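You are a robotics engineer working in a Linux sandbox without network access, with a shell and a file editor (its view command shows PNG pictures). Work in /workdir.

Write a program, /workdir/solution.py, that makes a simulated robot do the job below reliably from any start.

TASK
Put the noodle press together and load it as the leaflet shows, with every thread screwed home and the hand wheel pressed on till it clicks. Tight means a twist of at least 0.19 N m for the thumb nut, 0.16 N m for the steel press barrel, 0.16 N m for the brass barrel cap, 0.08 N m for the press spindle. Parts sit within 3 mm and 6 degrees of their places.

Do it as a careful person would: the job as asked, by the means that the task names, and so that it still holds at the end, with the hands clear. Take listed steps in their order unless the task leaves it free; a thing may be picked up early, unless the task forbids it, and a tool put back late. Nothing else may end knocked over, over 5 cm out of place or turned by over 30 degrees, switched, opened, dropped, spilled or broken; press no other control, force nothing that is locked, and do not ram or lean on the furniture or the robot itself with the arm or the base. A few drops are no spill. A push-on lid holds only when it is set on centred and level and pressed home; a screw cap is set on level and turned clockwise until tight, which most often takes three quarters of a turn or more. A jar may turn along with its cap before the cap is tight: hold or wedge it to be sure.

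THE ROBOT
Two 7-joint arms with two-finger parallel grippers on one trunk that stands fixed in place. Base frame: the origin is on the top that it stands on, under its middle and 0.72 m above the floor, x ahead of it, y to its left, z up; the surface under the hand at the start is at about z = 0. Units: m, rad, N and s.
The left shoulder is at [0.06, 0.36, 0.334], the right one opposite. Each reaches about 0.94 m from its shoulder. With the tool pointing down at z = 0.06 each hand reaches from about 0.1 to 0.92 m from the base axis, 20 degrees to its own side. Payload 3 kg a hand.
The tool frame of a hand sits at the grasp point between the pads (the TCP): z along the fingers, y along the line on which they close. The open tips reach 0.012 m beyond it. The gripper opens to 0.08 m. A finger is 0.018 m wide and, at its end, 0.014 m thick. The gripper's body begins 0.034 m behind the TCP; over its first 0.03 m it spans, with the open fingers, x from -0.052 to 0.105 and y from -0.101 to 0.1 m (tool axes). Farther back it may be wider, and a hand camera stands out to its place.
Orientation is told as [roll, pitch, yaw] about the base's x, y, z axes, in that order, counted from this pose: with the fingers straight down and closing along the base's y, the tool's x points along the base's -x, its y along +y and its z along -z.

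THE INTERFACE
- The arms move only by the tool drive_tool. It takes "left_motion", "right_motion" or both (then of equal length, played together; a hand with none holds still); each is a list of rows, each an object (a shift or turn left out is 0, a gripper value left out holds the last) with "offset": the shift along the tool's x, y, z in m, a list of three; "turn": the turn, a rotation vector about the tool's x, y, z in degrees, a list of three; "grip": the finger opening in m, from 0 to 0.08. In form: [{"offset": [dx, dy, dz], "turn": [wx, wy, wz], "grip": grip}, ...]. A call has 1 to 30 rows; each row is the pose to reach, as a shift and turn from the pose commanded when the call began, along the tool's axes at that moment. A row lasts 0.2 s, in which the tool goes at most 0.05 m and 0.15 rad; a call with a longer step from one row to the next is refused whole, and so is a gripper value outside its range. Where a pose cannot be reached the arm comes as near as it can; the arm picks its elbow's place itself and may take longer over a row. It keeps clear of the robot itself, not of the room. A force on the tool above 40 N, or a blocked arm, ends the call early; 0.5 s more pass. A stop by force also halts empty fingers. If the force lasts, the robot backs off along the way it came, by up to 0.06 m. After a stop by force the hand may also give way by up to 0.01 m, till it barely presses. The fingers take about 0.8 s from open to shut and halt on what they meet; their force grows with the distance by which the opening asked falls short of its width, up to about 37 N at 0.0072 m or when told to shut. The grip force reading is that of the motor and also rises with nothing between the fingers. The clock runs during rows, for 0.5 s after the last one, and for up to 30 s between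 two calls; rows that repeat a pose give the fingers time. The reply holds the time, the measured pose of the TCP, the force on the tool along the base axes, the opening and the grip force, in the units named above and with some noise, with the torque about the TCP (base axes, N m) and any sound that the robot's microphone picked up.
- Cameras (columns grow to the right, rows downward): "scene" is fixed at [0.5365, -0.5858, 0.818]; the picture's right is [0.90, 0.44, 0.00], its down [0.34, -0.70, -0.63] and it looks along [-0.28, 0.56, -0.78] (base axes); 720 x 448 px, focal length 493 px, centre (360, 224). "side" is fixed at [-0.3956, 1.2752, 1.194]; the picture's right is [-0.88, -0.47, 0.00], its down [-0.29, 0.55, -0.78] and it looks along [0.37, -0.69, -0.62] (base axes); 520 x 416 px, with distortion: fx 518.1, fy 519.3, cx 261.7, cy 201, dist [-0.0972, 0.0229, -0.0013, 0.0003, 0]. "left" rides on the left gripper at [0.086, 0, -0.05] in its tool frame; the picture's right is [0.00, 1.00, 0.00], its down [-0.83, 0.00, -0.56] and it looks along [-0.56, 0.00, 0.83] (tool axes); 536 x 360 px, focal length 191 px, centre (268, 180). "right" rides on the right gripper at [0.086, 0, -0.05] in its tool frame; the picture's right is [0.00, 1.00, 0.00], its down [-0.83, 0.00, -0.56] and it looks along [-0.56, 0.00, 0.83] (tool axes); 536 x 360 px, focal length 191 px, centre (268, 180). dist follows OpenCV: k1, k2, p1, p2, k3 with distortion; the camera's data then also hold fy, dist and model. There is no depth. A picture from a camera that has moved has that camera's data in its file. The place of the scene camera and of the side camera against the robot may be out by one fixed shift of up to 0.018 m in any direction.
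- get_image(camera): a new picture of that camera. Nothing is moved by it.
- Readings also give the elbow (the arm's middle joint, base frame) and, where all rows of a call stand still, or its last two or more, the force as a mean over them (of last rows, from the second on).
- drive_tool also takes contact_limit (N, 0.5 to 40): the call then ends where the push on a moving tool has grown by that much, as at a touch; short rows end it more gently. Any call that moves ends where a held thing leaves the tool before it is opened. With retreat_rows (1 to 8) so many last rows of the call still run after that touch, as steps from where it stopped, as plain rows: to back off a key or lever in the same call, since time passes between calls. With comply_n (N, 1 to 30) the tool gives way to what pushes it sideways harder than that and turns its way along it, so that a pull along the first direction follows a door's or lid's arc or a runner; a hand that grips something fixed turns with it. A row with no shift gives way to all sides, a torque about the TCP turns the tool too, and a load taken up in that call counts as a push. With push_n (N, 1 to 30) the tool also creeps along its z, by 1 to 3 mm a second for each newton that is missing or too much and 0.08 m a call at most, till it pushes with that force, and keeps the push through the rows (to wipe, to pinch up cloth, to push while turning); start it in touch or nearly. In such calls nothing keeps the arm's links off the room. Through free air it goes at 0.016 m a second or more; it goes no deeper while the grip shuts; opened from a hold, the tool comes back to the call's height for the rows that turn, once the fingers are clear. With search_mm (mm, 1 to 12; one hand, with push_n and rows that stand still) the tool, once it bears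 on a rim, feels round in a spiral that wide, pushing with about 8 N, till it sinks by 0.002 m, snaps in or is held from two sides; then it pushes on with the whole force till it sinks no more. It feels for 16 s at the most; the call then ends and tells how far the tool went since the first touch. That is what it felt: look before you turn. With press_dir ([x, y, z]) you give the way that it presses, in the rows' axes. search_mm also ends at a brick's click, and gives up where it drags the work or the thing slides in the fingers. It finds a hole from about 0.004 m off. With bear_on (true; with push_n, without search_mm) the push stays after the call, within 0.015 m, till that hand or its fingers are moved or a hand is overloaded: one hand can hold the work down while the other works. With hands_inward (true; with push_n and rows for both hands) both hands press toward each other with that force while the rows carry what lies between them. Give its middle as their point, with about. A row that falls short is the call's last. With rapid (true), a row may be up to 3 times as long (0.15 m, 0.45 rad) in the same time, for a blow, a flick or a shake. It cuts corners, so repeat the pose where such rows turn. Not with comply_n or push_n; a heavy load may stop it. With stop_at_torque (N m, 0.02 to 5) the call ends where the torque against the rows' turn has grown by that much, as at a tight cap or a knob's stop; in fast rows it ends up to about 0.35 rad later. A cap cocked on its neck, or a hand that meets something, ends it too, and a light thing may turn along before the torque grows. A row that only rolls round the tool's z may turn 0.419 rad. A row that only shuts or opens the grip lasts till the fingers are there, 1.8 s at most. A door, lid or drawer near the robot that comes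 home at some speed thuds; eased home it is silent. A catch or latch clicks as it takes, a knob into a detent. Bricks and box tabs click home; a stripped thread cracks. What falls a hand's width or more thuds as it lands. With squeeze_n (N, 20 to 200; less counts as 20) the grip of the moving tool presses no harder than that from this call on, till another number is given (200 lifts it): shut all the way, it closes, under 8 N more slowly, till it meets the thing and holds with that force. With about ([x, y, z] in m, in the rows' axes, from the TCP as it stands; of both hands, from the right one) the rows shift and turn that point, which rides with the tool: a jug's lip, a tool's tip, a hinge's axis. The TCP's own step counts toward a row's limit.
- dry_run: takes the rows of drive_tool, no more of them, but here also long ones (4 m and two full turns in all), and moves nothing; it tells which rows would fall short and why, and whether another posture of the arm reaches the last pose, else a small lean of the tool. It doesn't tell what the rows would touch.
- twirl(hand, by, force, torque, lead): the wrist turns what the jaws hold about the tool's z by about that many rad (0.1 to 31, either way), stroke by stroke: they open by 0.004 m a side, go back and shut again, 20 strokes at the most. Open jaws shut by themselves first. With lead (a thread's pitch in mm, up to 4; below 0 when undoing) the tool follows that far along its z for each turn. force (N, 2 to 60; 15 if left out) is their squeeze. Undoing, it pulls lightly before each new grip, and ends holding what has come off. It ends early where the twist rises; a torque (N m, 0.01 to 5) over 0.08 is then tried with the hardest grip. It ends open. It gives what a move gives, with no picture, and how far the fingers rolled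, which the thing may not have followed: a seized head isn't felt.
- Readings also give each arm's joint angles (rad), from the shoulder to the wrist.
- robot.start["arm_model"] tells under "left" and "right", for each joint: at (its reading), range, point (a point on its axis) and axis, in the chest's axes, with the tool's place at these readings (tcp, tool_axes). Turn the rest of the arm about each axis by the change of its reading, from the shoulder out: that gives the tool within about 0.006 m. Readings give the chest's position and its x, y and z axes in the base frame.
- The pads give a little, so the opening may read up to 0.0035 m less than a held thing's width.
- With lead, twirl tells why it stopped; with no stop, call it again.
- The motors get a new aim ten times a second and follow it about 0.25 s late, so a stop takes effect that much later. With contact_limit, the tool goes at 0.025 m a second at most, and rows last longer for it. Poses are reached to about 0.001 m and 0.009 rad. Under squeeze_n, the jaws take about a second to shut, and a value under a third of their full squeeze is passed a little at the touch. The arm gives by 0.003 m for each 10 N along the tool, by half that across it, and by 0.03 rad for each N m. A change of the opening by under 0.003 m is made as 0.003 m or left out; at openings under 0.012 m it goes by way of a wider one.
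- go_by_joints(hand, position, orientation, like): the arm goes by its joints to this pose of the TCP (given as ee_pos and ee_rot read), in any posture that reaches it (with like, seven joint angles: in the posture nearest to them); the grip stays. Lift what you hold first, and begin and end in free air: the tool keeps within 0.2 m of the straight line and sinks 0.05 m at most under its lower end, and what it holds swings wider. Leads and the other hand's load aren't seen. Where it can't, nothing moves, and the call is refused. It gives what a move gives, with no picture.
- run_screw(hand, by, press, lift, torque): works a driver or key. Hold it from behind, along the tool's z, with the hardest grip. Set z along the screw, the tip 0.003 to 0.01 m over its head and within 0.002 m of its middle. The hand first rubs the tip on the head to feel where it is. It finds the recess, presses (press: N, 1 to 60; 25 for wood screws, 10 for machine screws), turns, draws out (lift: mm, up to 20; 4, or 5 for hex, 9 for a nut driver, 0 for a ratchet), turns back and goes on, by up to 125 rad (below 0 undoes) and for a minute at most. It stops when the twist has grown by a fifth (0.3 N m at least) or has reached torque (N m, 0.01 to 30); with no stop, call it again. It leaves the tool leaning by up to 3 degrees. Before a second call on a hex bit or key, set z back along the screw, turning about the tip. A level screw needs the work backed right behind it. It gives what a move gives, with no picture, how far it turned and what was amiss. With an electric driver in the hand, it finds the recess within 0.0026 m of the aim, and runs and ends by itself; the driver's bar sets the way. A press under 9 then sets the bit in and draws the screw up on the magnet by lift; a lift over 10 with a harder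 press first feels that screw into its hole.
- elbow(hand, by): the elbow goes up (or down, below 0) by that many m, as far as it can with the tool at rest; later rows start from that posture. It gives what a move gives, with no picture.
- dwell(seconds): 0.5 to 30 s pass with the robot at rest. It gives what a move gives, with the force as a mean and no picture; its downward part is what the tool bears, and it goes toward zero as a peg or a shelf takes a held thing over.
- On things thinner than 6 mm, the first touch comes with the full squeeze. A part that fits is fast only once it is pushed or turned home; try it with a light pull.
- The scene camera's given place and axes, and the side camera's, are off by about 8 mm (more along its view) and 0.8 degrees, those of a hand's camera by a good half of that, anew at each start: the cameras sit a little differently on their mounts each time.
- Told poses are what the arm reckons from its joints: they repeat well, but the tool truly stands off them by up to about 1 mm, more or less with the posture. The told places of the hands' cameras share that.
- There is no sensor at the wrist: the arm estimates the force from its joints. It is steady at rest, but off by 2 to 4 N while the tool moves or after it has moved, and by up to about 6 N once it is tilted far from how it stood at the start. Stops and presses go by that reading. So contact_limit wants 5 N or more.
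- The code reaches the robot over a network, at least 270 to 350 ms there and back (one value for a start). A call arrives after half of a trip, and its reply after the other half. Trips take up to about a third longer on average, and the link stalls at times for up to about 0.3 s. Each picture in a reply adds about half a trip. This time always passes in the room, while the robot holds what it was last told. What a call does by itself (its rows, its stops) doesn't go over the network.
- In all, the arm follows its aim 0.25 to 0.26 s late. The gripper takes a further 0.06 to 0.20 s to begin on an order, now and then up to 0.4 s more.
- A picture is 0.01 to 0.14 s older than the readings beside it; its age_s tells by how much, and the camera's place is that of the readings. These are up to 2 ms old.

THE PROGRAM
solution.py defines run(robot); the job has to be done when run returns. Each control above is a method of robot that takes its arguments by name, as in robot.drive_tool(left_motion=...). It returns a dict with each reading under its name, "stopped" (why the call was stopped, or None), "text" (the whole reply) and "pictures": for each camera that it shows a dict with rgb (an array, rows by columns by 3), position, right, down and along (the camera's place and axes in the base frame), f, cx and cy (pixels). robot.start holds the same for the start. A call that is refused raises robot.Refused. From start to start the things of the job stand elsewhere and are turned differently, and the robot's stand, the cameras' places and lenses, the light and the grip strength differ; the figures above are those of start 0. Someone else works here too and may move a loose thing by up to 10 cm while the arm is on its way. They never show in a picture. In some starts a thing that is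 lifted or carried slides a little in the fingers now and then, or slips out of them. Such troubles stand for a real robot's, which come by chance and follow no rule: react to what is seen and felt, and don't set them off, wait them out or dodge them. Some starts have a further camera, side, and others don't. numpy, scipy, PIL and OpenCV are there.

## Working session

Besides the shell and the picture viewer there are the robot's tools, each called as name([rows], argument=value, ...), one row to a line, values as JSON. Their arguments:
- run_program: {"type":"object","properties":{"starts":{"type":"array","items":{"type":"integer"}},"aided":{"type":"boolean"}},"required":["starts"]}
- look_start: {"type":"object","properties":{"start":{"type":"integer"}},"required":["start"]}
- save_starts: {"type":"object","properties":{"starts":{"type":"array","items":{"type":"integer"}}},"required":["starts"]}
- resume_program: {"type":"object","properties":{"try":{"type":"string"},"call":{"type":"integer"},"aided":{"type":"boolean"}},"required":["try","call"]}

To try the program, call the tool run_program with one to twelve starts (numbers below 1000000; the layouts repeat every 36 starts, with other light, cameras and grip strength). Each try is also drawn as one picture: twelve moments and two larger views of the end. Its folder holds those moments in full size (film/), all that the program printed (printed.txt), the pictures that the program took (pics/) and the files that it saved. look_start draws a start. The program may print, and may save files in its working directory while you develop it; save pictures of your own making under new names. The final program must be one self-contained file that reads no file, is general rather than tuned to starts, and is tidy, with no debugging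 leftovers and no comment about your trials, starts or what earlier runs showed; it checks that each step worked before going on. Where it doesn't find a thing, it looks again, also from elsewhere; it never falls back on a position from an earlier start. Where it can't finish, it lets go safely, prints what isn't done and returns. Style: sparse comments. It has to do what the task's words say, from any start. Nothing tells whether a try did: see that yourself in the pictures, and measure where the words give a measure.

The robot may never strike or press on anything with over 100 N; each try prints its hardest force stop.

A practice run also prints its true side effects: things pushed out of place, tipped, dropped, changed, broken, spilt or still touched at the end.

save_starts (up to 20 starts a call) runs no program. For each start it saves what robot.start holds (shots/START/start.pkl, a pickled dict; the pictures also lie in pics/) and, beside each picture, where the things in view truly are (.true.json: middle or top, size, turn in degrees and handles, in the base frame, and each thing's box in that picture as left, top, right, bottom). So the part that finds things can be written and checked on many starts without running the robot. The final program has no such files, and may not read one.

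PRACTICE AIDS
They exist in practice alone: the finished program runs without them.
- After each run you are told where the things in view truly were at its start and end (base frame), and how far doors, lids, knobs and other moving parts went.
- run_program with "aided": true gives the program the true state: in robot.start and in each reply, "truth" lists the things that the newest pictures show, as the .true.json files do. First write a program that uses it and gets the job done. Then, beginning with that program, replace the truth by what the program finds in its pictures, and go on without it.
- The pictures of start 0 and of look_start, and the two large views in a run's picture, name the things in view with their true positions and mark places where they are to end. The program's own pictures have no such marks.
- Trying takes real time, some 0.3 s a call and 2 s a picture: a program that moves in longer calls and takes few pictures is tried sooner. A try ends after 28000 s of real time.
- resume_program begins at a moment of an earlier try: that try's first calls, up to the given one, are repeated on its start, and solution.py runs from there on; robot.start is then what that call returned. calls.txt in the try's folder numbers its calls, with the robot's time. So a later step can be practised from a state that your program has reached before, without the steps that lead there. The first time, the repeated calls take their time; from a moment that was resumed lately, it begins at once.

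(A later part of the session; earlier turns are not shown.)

```bash
cd /workdir; cat > tmp/lg.sh <<'EOF'
#!/bin/sh
# lg.sh run from to : compact log
awk -v a=$2 -v b=$3 '{ if ($1=="miss") { if (on) print "             ",$0 ; next } n=$1+0; on=(n>=a && n<=b); if (on) print }' /workdir/runs/$1/log.txt | grep -vE "^ +[0-9]+ +[0-9.]+ +(roll|sight) " | sed -e 's/  */ /g' -e 's/\[ /[/g' -e 's/ \]/]/g' | awk '/^ ?miss/{ if (prev ~ /(take|insert|fasten|deliver) [lr] /) printf " |%s",$0; next } { printf "\n%s",$0; prev=$0 } END {print ""}' | cut -c1-${4:-230}
EOF
chmod +x tmp/lg.sh; tmp/lg.sh 022_start0 100 330
```

```text
 100 160.6 _newline r [317.2 51.1 75.] [0. 0. 105.] F [0.7 0.1 0.7] open 80.0 0N q 
 100 161.7 tuned right [8.5 0.1 -0.5 10.8 3.4 -7.3] base p[316.2 49.4 0.] yaw 89.8 tilt 0.0
 102 161.7 travel r [235.7 171.4 74.3] [-9. -0. 150.] F [1.5 0.1 -0.2] open 80.0 0N q [0.8 0.5 0.4 2.2 -0.6 0.3 -0.9] 
 103 165.1 _newline r [235.8 171.3 74.2] [-9. -0. 150.] F [0.7 1.3 0.2] open 80.0 0N q 
 108 171.3 _newline r [235.9 170.8 74.1] [-9. 0. 150.] F [0.2 -0.1 0.] open 80.0 0N q 
 108 172.3 refit 1.15 dish p[258. 206.3 -0.1] yaw 0.0 tilt 0.0 TRUE c[257. 207. 11.] foot 0 yaw 97.0 tilt 0 views [22, 23]
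 109 172.3 grip r [235.8 170.8 74.3] [-9. 0. 150.] F [0.3 -0.1 0.2] open 17.1 0N q 
 110 173.9 _newline r [236.6 172. 44.2] [-9. -0. 150.] F [0.9 -0.1 -0.3] open 17.1 0N q 
 111 175.1 _newline r [237.1 172.2 23.8] [-9. -0. 150.] F [0.5 0. 1.] open 17.1 0N q {'contact_limit': 9} 
 112 176.9 grip r [236.9 172.1 26.] [-9. 0. 150.] F [1.7 0.4 3.3] open 7.0 37N q {'squeeze_n': 200} 
 113 178.2 _newline r [237.2 171.3 68.6] [-9. 0. 150.] F [0.3 0.3 -1.5] open 5.5 37N q 
 114 179.8 feel 1.00 moved [0. 0. 0.] [0. 0. 0.] dish p[258. 205.6 42.2] yaw -0.1 tilt 0.5 TRUE c[255. 204. 42.] foot 12 yaw 98.0 tilt 19 view 24
 114 179.8 took with right goal [316.5 50.2 10.] hold [0.3 -35.9 32.2]
 116 179.8 travel r [236.5 171.4 93.6] [-9. 0. 150.] F [-0.2 -0.1 -0.6] open 5.5 37N q [0.8 0.4 0.4 2.3 -0.6 0.4 -1.] 
 117 181.6 travel r [288.2 23.1 93.5] [-9. 0. 135.] F [0.2 0.3 0.1] open 5.2 37N q [0.6 0.2 0.3 2.6 -0.6 0.2 -0.9] 
 118 183.2 travel r [287. 22.7 69.5] [-9. 0. 135.] F [0. -0.8 -0.8] open 5.2 37N q [0.7 0.3 0.2 2.6 -0.7 0.1 -0.8] 
 119 184.2 _newline r [286.8 22.5 69.5] [-9. 0. 135.] F [0.4 -0.1 -0.7] open 5.2 37N q 
 120 185.4 feel 1.00 moved [0. 0. 0.] [0. 0. 0.] dish p[316.4 50.4 43.3] yaw -14.9 tilt 0.2 TRUE c[313. 50. 43.] foot 13 yaw 84.0 tilt 18 view 25
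 120 185.4 refit 0.46 base p[316.9 49.1 0.] yaw 89.6 tilt 0.0 views [25]
 121 185.4 _newline r [288.2 22. 44.3] [-10. 0. 134.] F [0.5 -0.9 4.4] open 6.1 36N q 
 122 187.6 _newline r [286.9 22. 36.8] [-9. -0. 134.] F [-0.5 0.1 3.] open 6.4 37N q {'contact_limit': 6} stopped in row 6 (right hand): the force on the tool changed by as much as was asked; the commanded pose now lies on the row
 123 189.7 grip r [287.1 21.8 35.7] [-9. -0. 134.] F [-0.1 0.2 1.1] open 17.4 0N q 
 124 190.9 _newline r [283.8 18.4 65.1] [-9. -0. 134.] F [1.1 1. 1.1] open 17.4 0N q 
 125 192.2 _newline r [283.9 18. 90.] [-9. -0. 134.] F [0.9 -0.3 -0.3] open 30.2 0N q 
 126 193.7 _newline r [283.9 18. 90.] [-9. -0. 134.] F [0.9 -0.4 -0.4] open 30.2 0N q 
 131 199.8 _newline r [284.2 18. 90.3] [-9. -1. 134.] F [0.6 0.1 0.6] open 30.2 0N q 
 131 200.9 refit 1.11 base p[316.3 49.1 -0.3] yaw 89.9 tilt 0.0 views [26, 27]
 131 200.9 refit 1.17 dish p[316.9 50.4 10.] yaw -15.3 tilt 0.1 TRUE c[316. 51. 21.] foot 10 yaw 81.0 tilt 0 views [26, 27]
 131 200.9 === BUILD ('leg', -1) cpu 30
 131 200.9 TAKE leg p[413. 177.2 5.] yaw 82.7 tilt 0.0 TRUE c[415. 184. 48.] foot 5 yaw -91.0 tilt 0
 133 200.9 travel r [411.4 178.6 136.9] [0. 0. 83.] F [1.7 -0.2 0.1] open 30.2 0N q [0.7 0.6 0.3 1.8 -0.2 0.8 -0.3] 
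 134 204.1 travel r [413.2 178.2 112.3] [-0. -0. 83.] F [-0.2 -0.2 0.4] open 80.0 0N q [0.7 0.6 0.3 1.9 -0.2 0.7 -0.3] 
 135 205.6 _newline r [413.2 178.2 112.4] [-0. -0. 83.] F [-0.1 -0.2 0.4] open 80.0 0N q 
 140 211.7 _newline r [413.5 178.3 112.3] [-0. -0. 83.] F [0.9 -0.2 0.8] open 80.0 0N q 
 140 212.8 refit 0.98 leg p[416.5 183.2 5.] yaw 86.8 tilt 0.0 TRUE c[415. 184. 48.] foot 5 yaw -91.0 tilt 0 views [28, 29]
 141 212.8 grip r [413.4 178.3 112.2] [-0. -0. 83.] F [0.9 -0.2 0.8] open 24.4 0N q 
 142 214.3 _newline r [415.8 184.4 82.7] [-0. -0. 87.] F [0.1 -1. 0.1] open 24.4 0N q 
 143 215.3 _newline r [416.4 183.3 61.4] [0. 0. 87.] F [1.2 0.2 1.1] open 24.4 0N q {'contact_limit': 9} 
 144 217.1 grip r [416.4 183.4 61.5] [0. 0. 87.] F [1. 0.3 1.3] open 13.9 37N q {'squeeze_n': 200} 
 145 218.3 _newline r [416.9 183.2 106.3] [0. 0. 87.] F [0.5 -0.7 -0.4] open 13.9 37N q 
 146 219.9 feel 1.09 moved [0.4 0. -1.6] [-0. 0.3 0.] leg p[417.2 182.8 51.6] yaw 86.8 tilt 0.3 TRUE c[416. 184. 93.] foot 50 yaw -93.0 tilt 0 view 30
 146 219.9 took with right goal [316.1 -18.9 9.7] hold [-0.1 0. 54.9]
 148 219.9 travel r [316. -18.9 114.7] [0. -0. 90.] F [0.4 -1. -0.3] open 13.9 37N q [0.5 0.1 0.4 2.6 -0.1 0.4 -0.6] 
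 149 222.8 _newline r [316. -18.7 114.3] [0. -0. 90.] F [0.1 -0.8 -0.6] open 13.9 37N q 
 154 229.2 _newline r [315.5 -19.5 114.5] [0. -0. 90.] F [0.6 0.6 -0.4] open 13.9 37N q 
 154 230.3 feel 1.12 moved [0. -0. -0.] [0. -0. 0.] leg p[316.3 -18.9 59.1] yaw 90.0 tilt 0.1 TRUE c[315. -19. 101.] foot 58 yaw -90.0 tilt 0 view 31
 154 230.3 refit 1.04 base p[316. 49.4 -0.3] yaw 89.9 tilt 0.0 views [31, 32]
 155 230.3 _newline r [315.7 -18.6 86.9] [0. -0. 90.] F [-0.4 -0.4 -0.3] open 13.9 37N q 
 156 232.1 _newline r [316. -18.2 66.7] [0. -0. 89.] F [-0.2 -1.4 1.3] open 13.9 37N q {'contact_limit': 6} stopped in row 13 (right hand): the force on the tool changed by as much as was asked; the commanded pose now lies on the 
 157 235.5 grip r [316. -18.1 66.7] [0. -0. 89.] F [0.5 -0.7 0.8] open 24.9 0N q 
 158 236.7 _newline r [315.8 -18.5 95.9] [0. -0. 89.] F [1.4 0.3 0.8] open 24.9 0N q 
 159 238.1 _newline r [315.8 -18.2 121.4] [0. -0. 89.] F [-0.1 0.5 0.4] open 79.5 0N q 
 160 239.6 _newline r [315.7 -18.2 121.3] [0. -0. 89.] F [-0.1 0.4 0.4] open 79.5 0N q 
 165 245.8 _newline r [316. -18.4 122.1] [0. -1. 89.] F [0.4 0.6 -0.7] open 79.5 0N q 
 165 246.8 refit 1.01 base p[316.2 49.3 -0.3] yaw 89.9 tilt 0.0 views [33, 34]
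 165 246.8 refit 1.08 leg p[316.4 -17.7 9.9] yaw 88.5 tilt 0.4 TRUE c[315. -18. 53.] foot 10 yaw -91.0 tilt 0 views [33, 34]
 165 246.8 === BUILD ('leg', 1) cpu 30
 165 246.8 TAKE leg p[417.4 232.9 5.] yaw 89.4 tilt 0.0 TRUE c[416. 234. 48.] foot 5 yaw -91.0 tilt 0
 167 246.8 travel r [417.8 233.6 111.1] [-0. 0. 89.] F [0.8 0.1 0.6] open 79.5 0N q [0.7 0.7 0.3 1.6 -0.3 0.8 -0.3] 
 168 249.5 _newline r [417.5 233.6 111.3] [-0. -0. 89.] F [0.8 0. 0.4] open 79.5 0N q 
 173 255.7 _newline r [417.7 233.3 111.5] [-0. 0. 89.] F [0.7 0.1 1.1] open 79.5 0N q 
 173 256.7 refit 0.88 leg p[417.2 233.3 4.8] yaw 87.1 tilt 0.0 TRUE c[416. 234. 48.] foot 5 yaw -91.0 tilt 0 views [35, 36]
 174 256.7 grip r [417.4 233.8 111.1] [0. 1. 89.] F [-0.4 -1.1 1.2] open 24.9 0N q 
 175 258.4 _newline r [416.5 234.3 82.1] [0. -1. 87.] F [0.1 0.3 1.4] open 24.9 0N q 
 176 259.4 _newline r [417.2 233.4 61.7] [-0. 0. 87.] F [0.4 0.7 1.4] open 24.9 0N q {'contact_limit': 9} 
 177 261.2 grip r [417.2 233.4 61.9] [-0. 0. 87.] F [0.6 0.2 1.4] open 13.9 37N q {'squeeze_n': 200} 
 178 262.4 _newline r [417.5 233.2 106.5] [-0. 0. 87.] F [0.6 0. -0.4] open 13.9 37N q 
 179 264.0 feel 1.06 moved [-1.3 0. 1.3] [0. 0.6 0.] leg p[418. 234.5 48.] yaw 87.1 tilt 0.6 TRUE c[417. 234. 93.] foot 50 yaw -93.0 tilt 0 view 37
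 179 264.0 took with right goal [316.3 117.3 9.7] hold [-1.9 0. 58.4]
 181 264.0 travel r [315.1 116.1 118.9] [-0. -0. 90.] F [0.8 -0.7 -0.1] open 13.9 36N q [0.6 0.4 0.4 2.3 -0.3 0.6 -0.3] 
 182 266.4 _newline r [315.2 116.4 118.6] [-0. -0. 90.] F [0.6 -0.9 0.2] open 13.9 37N q 
 187 272.7 _newline r [315.4 116.1 119.1] [0. -0. 90.] F [-0.3 0.2 -0.3] open 13.9 36N q 
 187 273.8 feel 1.16 moved [-0. -0. -0.] [-0. 0. 0.] leg p[315.6 118. 60.] yaw 89.9 tilt 0.4 TRUE c[315. 117. 105.] foot 62 yaw -90.0 tilt 0 view 38
 187 273.8 refit 1.25 base p[315.3 49.3 0.] yaw 89.5 tilt 0.0 views [38, 39]
 188 273.8 _newline r [315.3 116. 90.6] [-0. -1. 90.] F [0.7 -0.7 -0.3] open 13.9 37N q 
 189 275.5 _newline r [315.5 116.6 68.] [-0. -1. 90.] F [-0.3 2.8 -0.4] open 13.9 37N q {'contact_limit': 6} 
 190 278.9 grip r [314.9 115.1 68.] [-0. -1. 90.] F [0.7 -0.4 0.9] open 24.9 0N q 
 191 280.1 _newline r [315.5 114.8 97.5] [-0. -1. 90.] F [1. 0. 0.9] open 24.9 0N q 
 192 281.3 _newline r [315.1 114.8 122.9] [-1. -0. 90.] F [-0.4 0.4 -0.2] open 80.0 0N q 
 193 282.8 _newline r [315.1 114.8 122.8] [-1. -0. 90.] F [-0.4 0.3 -0.2] open 80.0 0N q 
 198 289.0 _newline r [315.4 114.8 122.8] [-0. -0. 90.] F [0. 0.5 -0.3] open 80.0 0N q 
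 198 290.1 refit 1.11 base p[315.3 49.2 0.3] yaw 89.6 tilt 0.0 views [40, 41]
 198 290.1 refit 1.07 leg p[315.8 117.1 11.] yaw 88.3 tilt 0.3 TRUE c[315. 118. 53.] foot 10 yaw -90.0 tilt 0 views [40, 41]
 198 290.1 === BUILD ('bridge', 0) cpu 31
 198 290.1 TAKE bridge p[130.8 43.6 0.] yaw 65.0 tilt 0.0 TRUE c[131. 44. 10.] foot 0 yaw 65.0 tilt 0
 200 290.1 travel r [314.5 114.8 148.2] [-0. -0. 90.] F [0.2 -1. 1.3] open 80.0 0N q [0.6 0.3 0.5 2.3 -0.2 0.6 -0.3] 
 201 291.8 travel r [484.5 -562.6 268.8] [0. -0. 17.] F [0.3 0. 2.1] open 80.0 0N q [-0.2 -0.2 -0.2 2.4 -0. 0.9 -0.7] 
 202 296.6 travel r [355.8 -694.9 294.1] [0. 0. -3.] F [0.8 0.2 1.4] open 80.0 0N q [-0.4 -0.3 -0.4 2.5 -0.1 0.9 -0.7] 
 204 299.2 travel l [313.6 48.6 150.3] [-0. 0. -120.] F [0.8 0.7 -0.9] open 80.0 0N q [0.5 -0.1 0.4 2.7 0.1 0.5 -1.3] 
 205 304.5 _newline l [315.4 48.3 150.4] [-0. 0. -120.] F [-0.1 -0.1 0.1] open 80.0 0N q 
 206 305.5 _newline l [315.4 48.3 150.3] [-0. 0. -120.] F [-0.1 -0.1 0.1] open 80.0 0N q 
 214 316.2 _newline l [315.2 49. 150.4] [-0. -0. -120.] F [0.1 -0.2 -0.8] open 80.0 0N q 
 215 317.2 _newline l [315.1 47.9 75.2] [-0. 0. -120.] F [-0.3 -0.7 0.5] open 80.0 0N q 
 216 318.4 _newline l [314.8 48.4 75.7] [0. 0. -120.] F [-0.3 -0.5 0.4] open 80.0 0N q 
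 221 324.6 _newline l [315.3 47.6 75.1] [-0. 0. -120.] F [-0.6 0.4 0.] open 80.0 0N q 
 221 325.6 tuned left [0.4 2.8 7.8 -1.4 1. 2.3] base p[316.8 50.5 -1.5] yaw 90.1 tilt 0.0
 223 325.6 travel l [315. 46.9 155.5] [-0. 0. -120.] F [-0.9 0.2 0.1] open 80.0 0N q [0.4 -0.1 0.5 2.7 0.1 0.5 -1.3] 
 224 327.9 travel l [130.6 43.4 73.7] [-0. 0. -145.] F [1.3 -0.5 0.9] open 80.0 0N q [0.6 0. 0.7 2.9 -0.2 0.2 -1.1] 
 225 330.1 _newline l [130.7 43.3 73.7] [-0. -0. -145.] F [1.2 -0.4 0.9] open 80.0 0N q 
 230 335.9 _newline l [130.3 43.1 73.8] [-0. 0. -145.] F [-0.4 0. 0.4] open 80.0 0N q 
 230 336.9 refit 1.34 bridge p[131.7 44.3 0.6] yaw 65.2 tilt 0.0 TRUE c[131. 44. 10.] foot 0 yaw 65.0 tilt 0 views [47, 48]
 231 336.9 grip l [130.3 43.1 73.7] [-0. -0. -145.] F [-0.4 0. 0.3] open 62.1 0N q 
 232 338.2 _newline l [131.7 41.9 43.2] [-0. 0. -145.] F [-1. 1.2 1.8] open 62.1 0N q 
 233 339.3 _newline l [130.9 44. 23.6] [-0. 0. -145.] F [-0.3 -0.2 2.2] open 62.1 0N q {'contact_limit': 9} 
 234 341.1 grip l [131.5 43.1 23.4] [-0. 0. -145.] F [-0.3 1. 2.] open 50.2 37N q {'squeeze_n': 200} 
 235 342.9 _newline l [131. 43.3 69.5] [-0. 0. -145.] F [-1.3 -0.4 -2.] open 50.2 37N q 
 236 344.5 feel 1.11 moved [-0. 0.1 0.1] [-0. -0.1 -0.2] bridge p[131.2 44.5 46.6] yaw 65.3 tilt 0.1 TRUE c[130. 44. 56.] foot 46 yaw 65.0 tilt 0 view 49
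 236 344.5 took with left goal [315.3 49.2 74.3] hold [-0.1 0.1 22.8]
 238 344.5 travel l [130.7 43.7 94.2] [-0. 0. -145.] F [-0.7 -0.8 -2.3] open 50.2 37N q [0.6 -0.1 0.8 3. 0.2 0.3 -1.3] 
 239 346.5 travel l [315.8 48.5 148.6] [-0. 0. -121.] F [-1.6 0.3 -2.1] open 50.2 37N q [0.3 -0.1 0.6 2.7 0.1 0.5 -1.3] 
 240 348.3 _newline l [315. 48. 148.] [-0. 0. -121.] F [-1.3 0. -1.6] open 50.2 37N q 
 245 354.7 _newline l [316.2 48.1 148.4] [-0. 0. -121.] F [-0.8 0.1 -1.2] open 50.2 36N q 
 245 355.7 feel 0.97 moved [0. 0. 0.1] [-0. -0.1 -0.1] bridge p[315.5 48.9 125.1] yaw 89.6 tilt 0.3 TRUE c[315. 48. 135.] foot 125 yaw 90.0 tilt 0 view 50
 245 355.7 refit 0.52 base p[317.2 51.1 -0.9] yaw 89.9 tilt 0.0 views [50, 51]
 246 355.7 _newline l [315.7 50.7 121.2] [0. 1. -121.] F [-0.8 -0.9 0.9] open 50.2 37N q 
 247 357.5 _newline l [317.4 49.8 97.8] [0. 1. -121.] F [-1.1 0.1 -1.2] open 50.2 37N q {'contact_limit': 6} stopped in row 14 (left hand): the force on the tool changed by as much as was asked; the commanded pose now lies on the 
 248 361.1 grip l [317.4 49.8 97.8] [0. 1. -121.] F [-1. 0.1 0.3] open 61.2 0N q 
 249 362.4 _newline l [317.5 49.4 127.9] [0. 1. -121.] F [0.4 0.4 -1.5] open 61.2 0N q 
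 250 363.6 _newline l [317.4 49.6 152.8] [-1. 0. -122.] F [-0.8 0.5 -2.3] open 80.0 0N q 
 251 365.1 _newline l [317.4 49.6 152.8] [-1. 0. -122.] F [-0.8 0.4 -2.3] open 80.0 0N q 
 256 371.2 _newline l [317.3 49.8 152.8] [-1. 0. -122.] F [-0.6 0.5 0.4] open 80.0 0N q 
 256 372.2 refit 1.20 base p[316.9 51.4 -0.1] yaw 90.2 tilt 0.0 views [52, 53]
 256 372.2 refit 1.12 bridge p[316.7 50.7 74.1] yaw 90.1 tilt 0.5 TRUE c[316. 50. 84.] foot 74 yaw 90.0 tilt 0 views [52, 53]
 256 372.2 === BUILD ('nut', -1) cpu 33
 256 372.2 TAKE nut p[353.7 281.8 0.] yaw 0.0 tilt 0.0 TRUE c[353. 281. 8.] foot 0 yaw -72.0 tilt 0
 258 372.2 travel l [357.2 696.5 292.9] [-0. 0. 3.] F [0. 0.2 0.6] open 80.0 0N q [-0.6 -0.3 -0.2 2.4 -0.1 0.9 -0.7] 
 260 378.6 travel r [364.5 -706.2 326.7] [-0. 0. -3.] F [0.3 -0.6 0.9] open 80.0 0N q [-0.4 -0.3 -0.4 2.4 -0.1 1. -0.7] 
 261 380.9 travel r [370.2 -17.2 329.8] [-0. -0. 83.] F [0.4 -0.7 0.6] open 80.0 0N q [0.4 -0.3 0.4 2.4 0.1 1. -0.7] 
 262 385.9 travel r [309.8 29.1 327.8] [0. -0. 91.] F [-0.7 -0.5 1.2] open 80.0 0N q [0.5 -0.3 0.5 2.4 0.1 1. -0.7] 
 263 387.9 travel r [353. 284.1 65.1] [0. 0. 105.] F [-0.2 -0.5 1.3] open 80.0 0N q [0.8 0.9 0.4 1.5 -0.4 0.8 -0.5] 
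 264 390.7 _newline r [352.7 283.8 65.] [0. -0. 105.] F [-0.1 -0.5 1.1] open 80.0 0N q 
 269 396.9 _newline r [353.5 284.1 64.5] [-0. -0. 105.] F [-0.1 -0.4 0.4] open 80.0 0N q 
 269 397.9 refit 1.14 nut p[354.3 280.4 -0.1] yaw 0.0 tilt 0.0 TRUE c[353. 281. 8.] foot 0 yaw -72.0 tilt 0 views [54, 55]
 270 397.9 grip r [353.2 284.4 64.7] [-0. 0. 105.] F [1.2 0.6 0.8] open 36.8 0N q 
 271 399.3 _newline r [353.7 281. 34.7] [0. -0. 105.] F [-0.2 -0.2 1.2] open 36.8 0N q 
 272 400.4 _newline r [354.4 280.8 13.9] [-0. -0. 105.] F [-0.4 -0.3 1.1] open 36.8 0N q {'contact_limit': 9} 
 273 402.2 grip r [354.4 281. 13.9] [-0. 0. 105.] F [1. -0.7 -0.1] open 26.4 37N q {'squeeze_n': 200} 
 274 403.4 _newline r [354.7 281.1 59.5] [-0. 0. 105.] F [0. 1.1 0.8] open 26.1 37N q 
 275 405.2 feel 0.91 moved [1.6 0. -1.4] [-0. 0.2 0.] nut p[355.6 279. 46.3] yaw -0.0 tilt 0.2 TRUE c[354. 281. 53.] foot 45 yaw -71.0 tilt 0 view 56
 275 405.2 took with right goal [316.9 -17.3 91.7] hold [1.4 0. 12.6]
 277 405.2 travel r [315.7 -15.9 161.2] [-0. -0. 105.] F [0.8 -0.8 0.3] open 26.1 37N q [0.3 -0.1 0.6 2.6 0.1 0.5 -1.] 
 278 409.4 travel r [315.5 -15. 139.3] [-0. 0. 105.] F [0.7 0. 0.8] open 26.1 37N q [0.3 0. 0.6 2.6 -0. 0.5 -0.9] 
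 279 410.4 _newline r [315.3 -15.2 139.] [-0. 0. 105.] F [0.5 -0.1 1.] open 26.1 37N q 
 284 416.7 _newline r [315.3 -15. 139.7] [-0. 0. 105.] F [-0.3 -0.8 -0.4] open 26.1 37N q 
 284 417.7 feel 1.02 moved [-0. -0. -0.] [0. 0. -0.] nut p[316.2 -16.9 126.2] yaw 0.1 tilt 0.3 TRUE c[315. -15. 133.] foot 126 yaw -71.0 tilt 0 view 57
 284 417.7 refit 0.97 bridge p[317. 49.1 74.6] yaw 90.0 tilt 0.5 TRUE c[316. 50. 84.] foot 74 yaw 90.0 tilt 0 views [57, 58]
 285 417.7 _newline r [316.6 -16.8 111.4] [-0. 0. 105.] F [0.2 -0.9 0.7] open 26.1 37N q 
 286 420.2 _newline r [316.7 -17.6 105.3] [-0. 0. 105.] F [-0.1 -0.6 0.8] open 26.4 37N q {'contact_limit': 6} stopped in row 5 (right hand): the force on the tool changed by as much as was asked; the commanded pose now lies on th
 287 422.0 grip r [316.7 -17.6 105.3] [-0. 0. 105.] F [0.5 0. 0.3] open 37.4 0N q 
 288 423.2 _newline r [316.7 -17.6 134.8] [-0. 0. 105.] F [0. -0.6 0.] open 37.4 0N q 
 289 424.4 _newline r [316.6 -17.6 160.3] [-0. 0. 105.] F [0.4 -0.3 0.9] open 79.8 0N q 
 290 425.9 _newline r [316.6 -17.6 160.3] [-0. 0. 105.] F [0.4 -0.3 0.9] open 79.8 0N q 
 295 432.1 _newline r [316.5 -17.1 161.2] [-0. -0. 105.] F [-0.3 -0.5 0.2] open 79.8 0N q 
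 295 433.1 refit 1.11 bridge p[316.9 48.8 74.5] yaw 90.2 tilt 0.5 TRUE c[316. 50. 84.] foot 74 yaw 90.0 tilt 0 views [59, 60]
 295 433.1 refit 1.10 nut p[315.9 -18.3 91.7] yaw 0.2 tilt 0.7 TRUE c[315. -18. 99.] foot 91 yaw -71.0 tilt 0 views [59, 60]
 295 433.1 FASTEN nut p[315.9 -18.3 91.7] yaw 0.2 tilt 0.7 TRUE c[315. -18. 99.] foot 91 yaw -71.0 tilt 0 [1.5 7.7 12.6]
 296 433.1 _newline r [314.9 -17.7 132.] [0. 0. 105.] F [0.4 -0.5 1.6] open 37.1 0N q 
 297 434.9 _newline r [316. -17.8 106.5] [0. 0. 105.] F [0.8 -0.8 0.1] open 37.1 0N q {'contact_limit': 9} 
 298 436.9 fasten r [315.3 -17.9 102.6] [0. -1. -45.] F [-0.1 -0.4 0.2] open 41.5 0N q {'by': 31.0, 'force': 15, 'torque': 0.28, 'lead': 1.25} fingers rolled: 18.326
 299 500.1 _newline r [315.3 -18.3 132.9] [0. -1. -45.] F [0.3 0.1 1.8] open 41.5 0N q 
 300 501.4 _newline r [315.1 -18.1 157.4] [0. -1. -45.] F [0.5 -0.4 0.3] open 80.0 0N q 
 301 502.9 _newline r [315.1 -18.1 157.4] [0. -1. -45.] F [0.6 -0.4 0.3] open 80.0 0N q 
 306 509.0 _newline r [315.2 -18.1 157.6] [0. -0. -45.] F [-0.1 -0.8 0.9] open 80.0 0N q 
 306 510.0 refit 1.10 bridge p[316.4 48.3 74.9] yaw 89.8 tilt 0.5 TRUE c[316. 49. 84.] foot 74 yaw 90.0 tilt 0 views [61, 62]
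 306 510.0 refit 1.14 nut p[316. -18.8 88.] yaw 0.2 tilt 0.7 TRUE c[315. -18. 95.] foot 88 yaw -39.0 tilt 0 views [61, 62]
 306 510.0 FASTEN nut p[316. -18.8 88.] yaw 0.2 tilt 0.7 TRUE c[315. -18. 95.] foot 88 yaw -39.0 tilt 0 [1. 3.6 12.2]
 307 510.0 _newline r [315.7 -18. 128.3] [-0. 0. -45.] F [0.2 -0.2 0.7] open 37.7 0N q 
 308 511.8 _newline r [316. -18. 103.9] [0. 0. -45.] F [-0.7 -1.7 1.2] open 37.7 0N q {'contact_limit': 9} 
 309 513.8 fasten r [315.4 -18.6 101.1] [-0. -1. -45.] F [0.4 -0.7 0.5] open 40.9 0N q {'by': 23.929482788429787, 'force': 15, 'torque': 0.28, 'lead': 1.25} fingers rolled: 15.708
 310 575.6 _newline r [315.3 -18.4 131.6] [-0. -0. -45.] F [0.9 -0.3 0.3] open 40.9 0N q 
 311 576.9 _newline r [315.5 -18.7 156.3] [-0. -1. -45.] F [0. -0.3 -0.7] open 79.8 0N q 
 312 578.4 _newline r [315.5 -18.7 156.3] [-0. -1. -45.] F [0. -0.3 -0.7] open 79.8 0N q 
 317 584.5 _newline r [315.4 -18.5 156.9] [-0. -1. -45.] F [0.3 -0.3 1.4] open 79.8 0N q 
 317 585.5 refit 1.09 bridge p[316.4 48.6 75.] yaw 89.9 tilt 0.5 TRUE c[316. 49. 84.] foot 74 yaw 90.0 tilt 0 views [63, 64]
 317 585.5 refit 1.06 nut p[315.9 -18.5 84.9] yaw 0.2 tilt 0.8 TRUE c[315. -18. 92.] foot 85 yaw 149.0 tilt 0 views [63, 64]
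 317 585.5 FASTEN nut p[315.9 -18.5 84.9] yaw 0.2 tilt 0.8 TRUE c[315. -18. 92.] foot 85 yaw 149.0 tilt 0 [0.9 0.4 13.6]
 318 585.5 _newline r [315.6 -17.6 125.1] [0. 0. -45.] F [0.1 -0.5 1.3] open 37.4 0N q 
 319 587.4 _newline r [315.6 -18. 100.5] [0. 0. -45.] F [0. 0.1 0.7] open 37.4 0N q {'contact_limit': 9} 
 320 589.4 fasten r [315.7 -18. 99.1] [-0. -0. 135.] F [-0.7 -0.6 1.] open 40.9 0N q {'by': 7.838716500682663, 'force': 15, 'torque': 0.28, 'lead': 1.25} fingers rolled: 4.084 stopped: the twist at the wrist rose to the torque ask
 321 634.5 _newline r [315.3 -18.5 129.] [-0. -0. 135.] F [-0.2 -0.7 0.3] open 40.9 0N q 
 322 635.7 _newline r [315.4 -17.6 154.] [-0. -0. 135.] F [-0.1 -0.5 0.4] open 79.8 0N q 
 323 637.2 _newline r [315.4 -17.7 154.] [-0. -0. 135.] F [-0.1 -0.5 0.4] open 79.8 0N q 
 328 643.3 _newline r [315. -17.6 153.6] [-0. -0. 135.] F [-0.7 -0.2 0.5] open 79.8 0N q 
 328 644.4 refit 0.97 bridge p[316.4 48.5 74.4] yaw 90.3 tilt 0.5 TRUE c[315. 49. 84.] foot 74 yaw 90.0 tilt 0 views [65, 66]
 328 644.4 refit 1.05 nut p[316.2 -18.3 83.9] yaw 0.2 tilt 0.9 TRUE c[315. -18. 91.] foot 84 yaw -86.0 tilt 0 views [65, 66]
 328 644.4 FASTEN nut p[316.2 -18.3 83.9] yaw 0.2 tilt 0.9 TRUE c[315. -18. 91.] foot 84 yaw -86.0 tilt 0 [1.4 -0.1 15.8]
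 329 644.4 _newline r [315.6 -17.5 124.4] [-0. -0. 136.] F [0.4 -0.6 1.5] open 36.8 0N q 
 330 646.2 _newline r [316.1 -17.8 99.2] [-0. -0. 136.] F [0.5 0.5 0.1] open 36.8 0N q {'contact_limit': 9} 
```

```bash
cd /workdir && wc -l dev/*.py && cat mk.sh && cat tmp/lg.sh
```

```text
   171 dev/find.py
   119 dev/harness.py
   549 dev/job.py
    83 dev/kin.py
   278 dev/motion.py
    29 dev/shapes.py
   337 dev/vision.py
    43 dev/x1.py
    50 dev/x2.py
   120 dev/x3.py
    12 dev/x3run.py
    21 dev/x4run.py
   131 dev/x5.py
    37 dev/x5run.py
    29 dev/x6run.py
    15 dev/x7run.py
    28 dev/x8.py
  2052 total
#!/bin/sh
cd /workdir; cat dev/kin.py dev/motion.py dev/vision.py dev/shapes.py dev/find.py dev/job.py ${1:+dev/harness.py} > solution.py; python3 -m py_compile solution.py && wc -l solution.py
#!/bin/sh
# lg.sh run from to : compact log
awk -v a=$2 -v b=$3 '{ if ($1=="miss") { if (on) print "             ",$0 ; next } n=$1+0; on=(n>=a && n<=b); if (on) print }' /workdir/runs/$1/log.txt | grep -vE "^ +[0-9]+ +[0-9.]+ +(roll|sight) " | sed -e 's/  */ /g' -e 's/\[ /[/g' -e 's/ \]/]/g' | awk '/^ ?miss/{ if (prev ~ /(take|insert|fasten|deliver) [lr] /) printf " |%s",$0; next } { printf "\n%s",$0; prev=$0 } END {print ""}' | cut -c1-${4:-230}
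```

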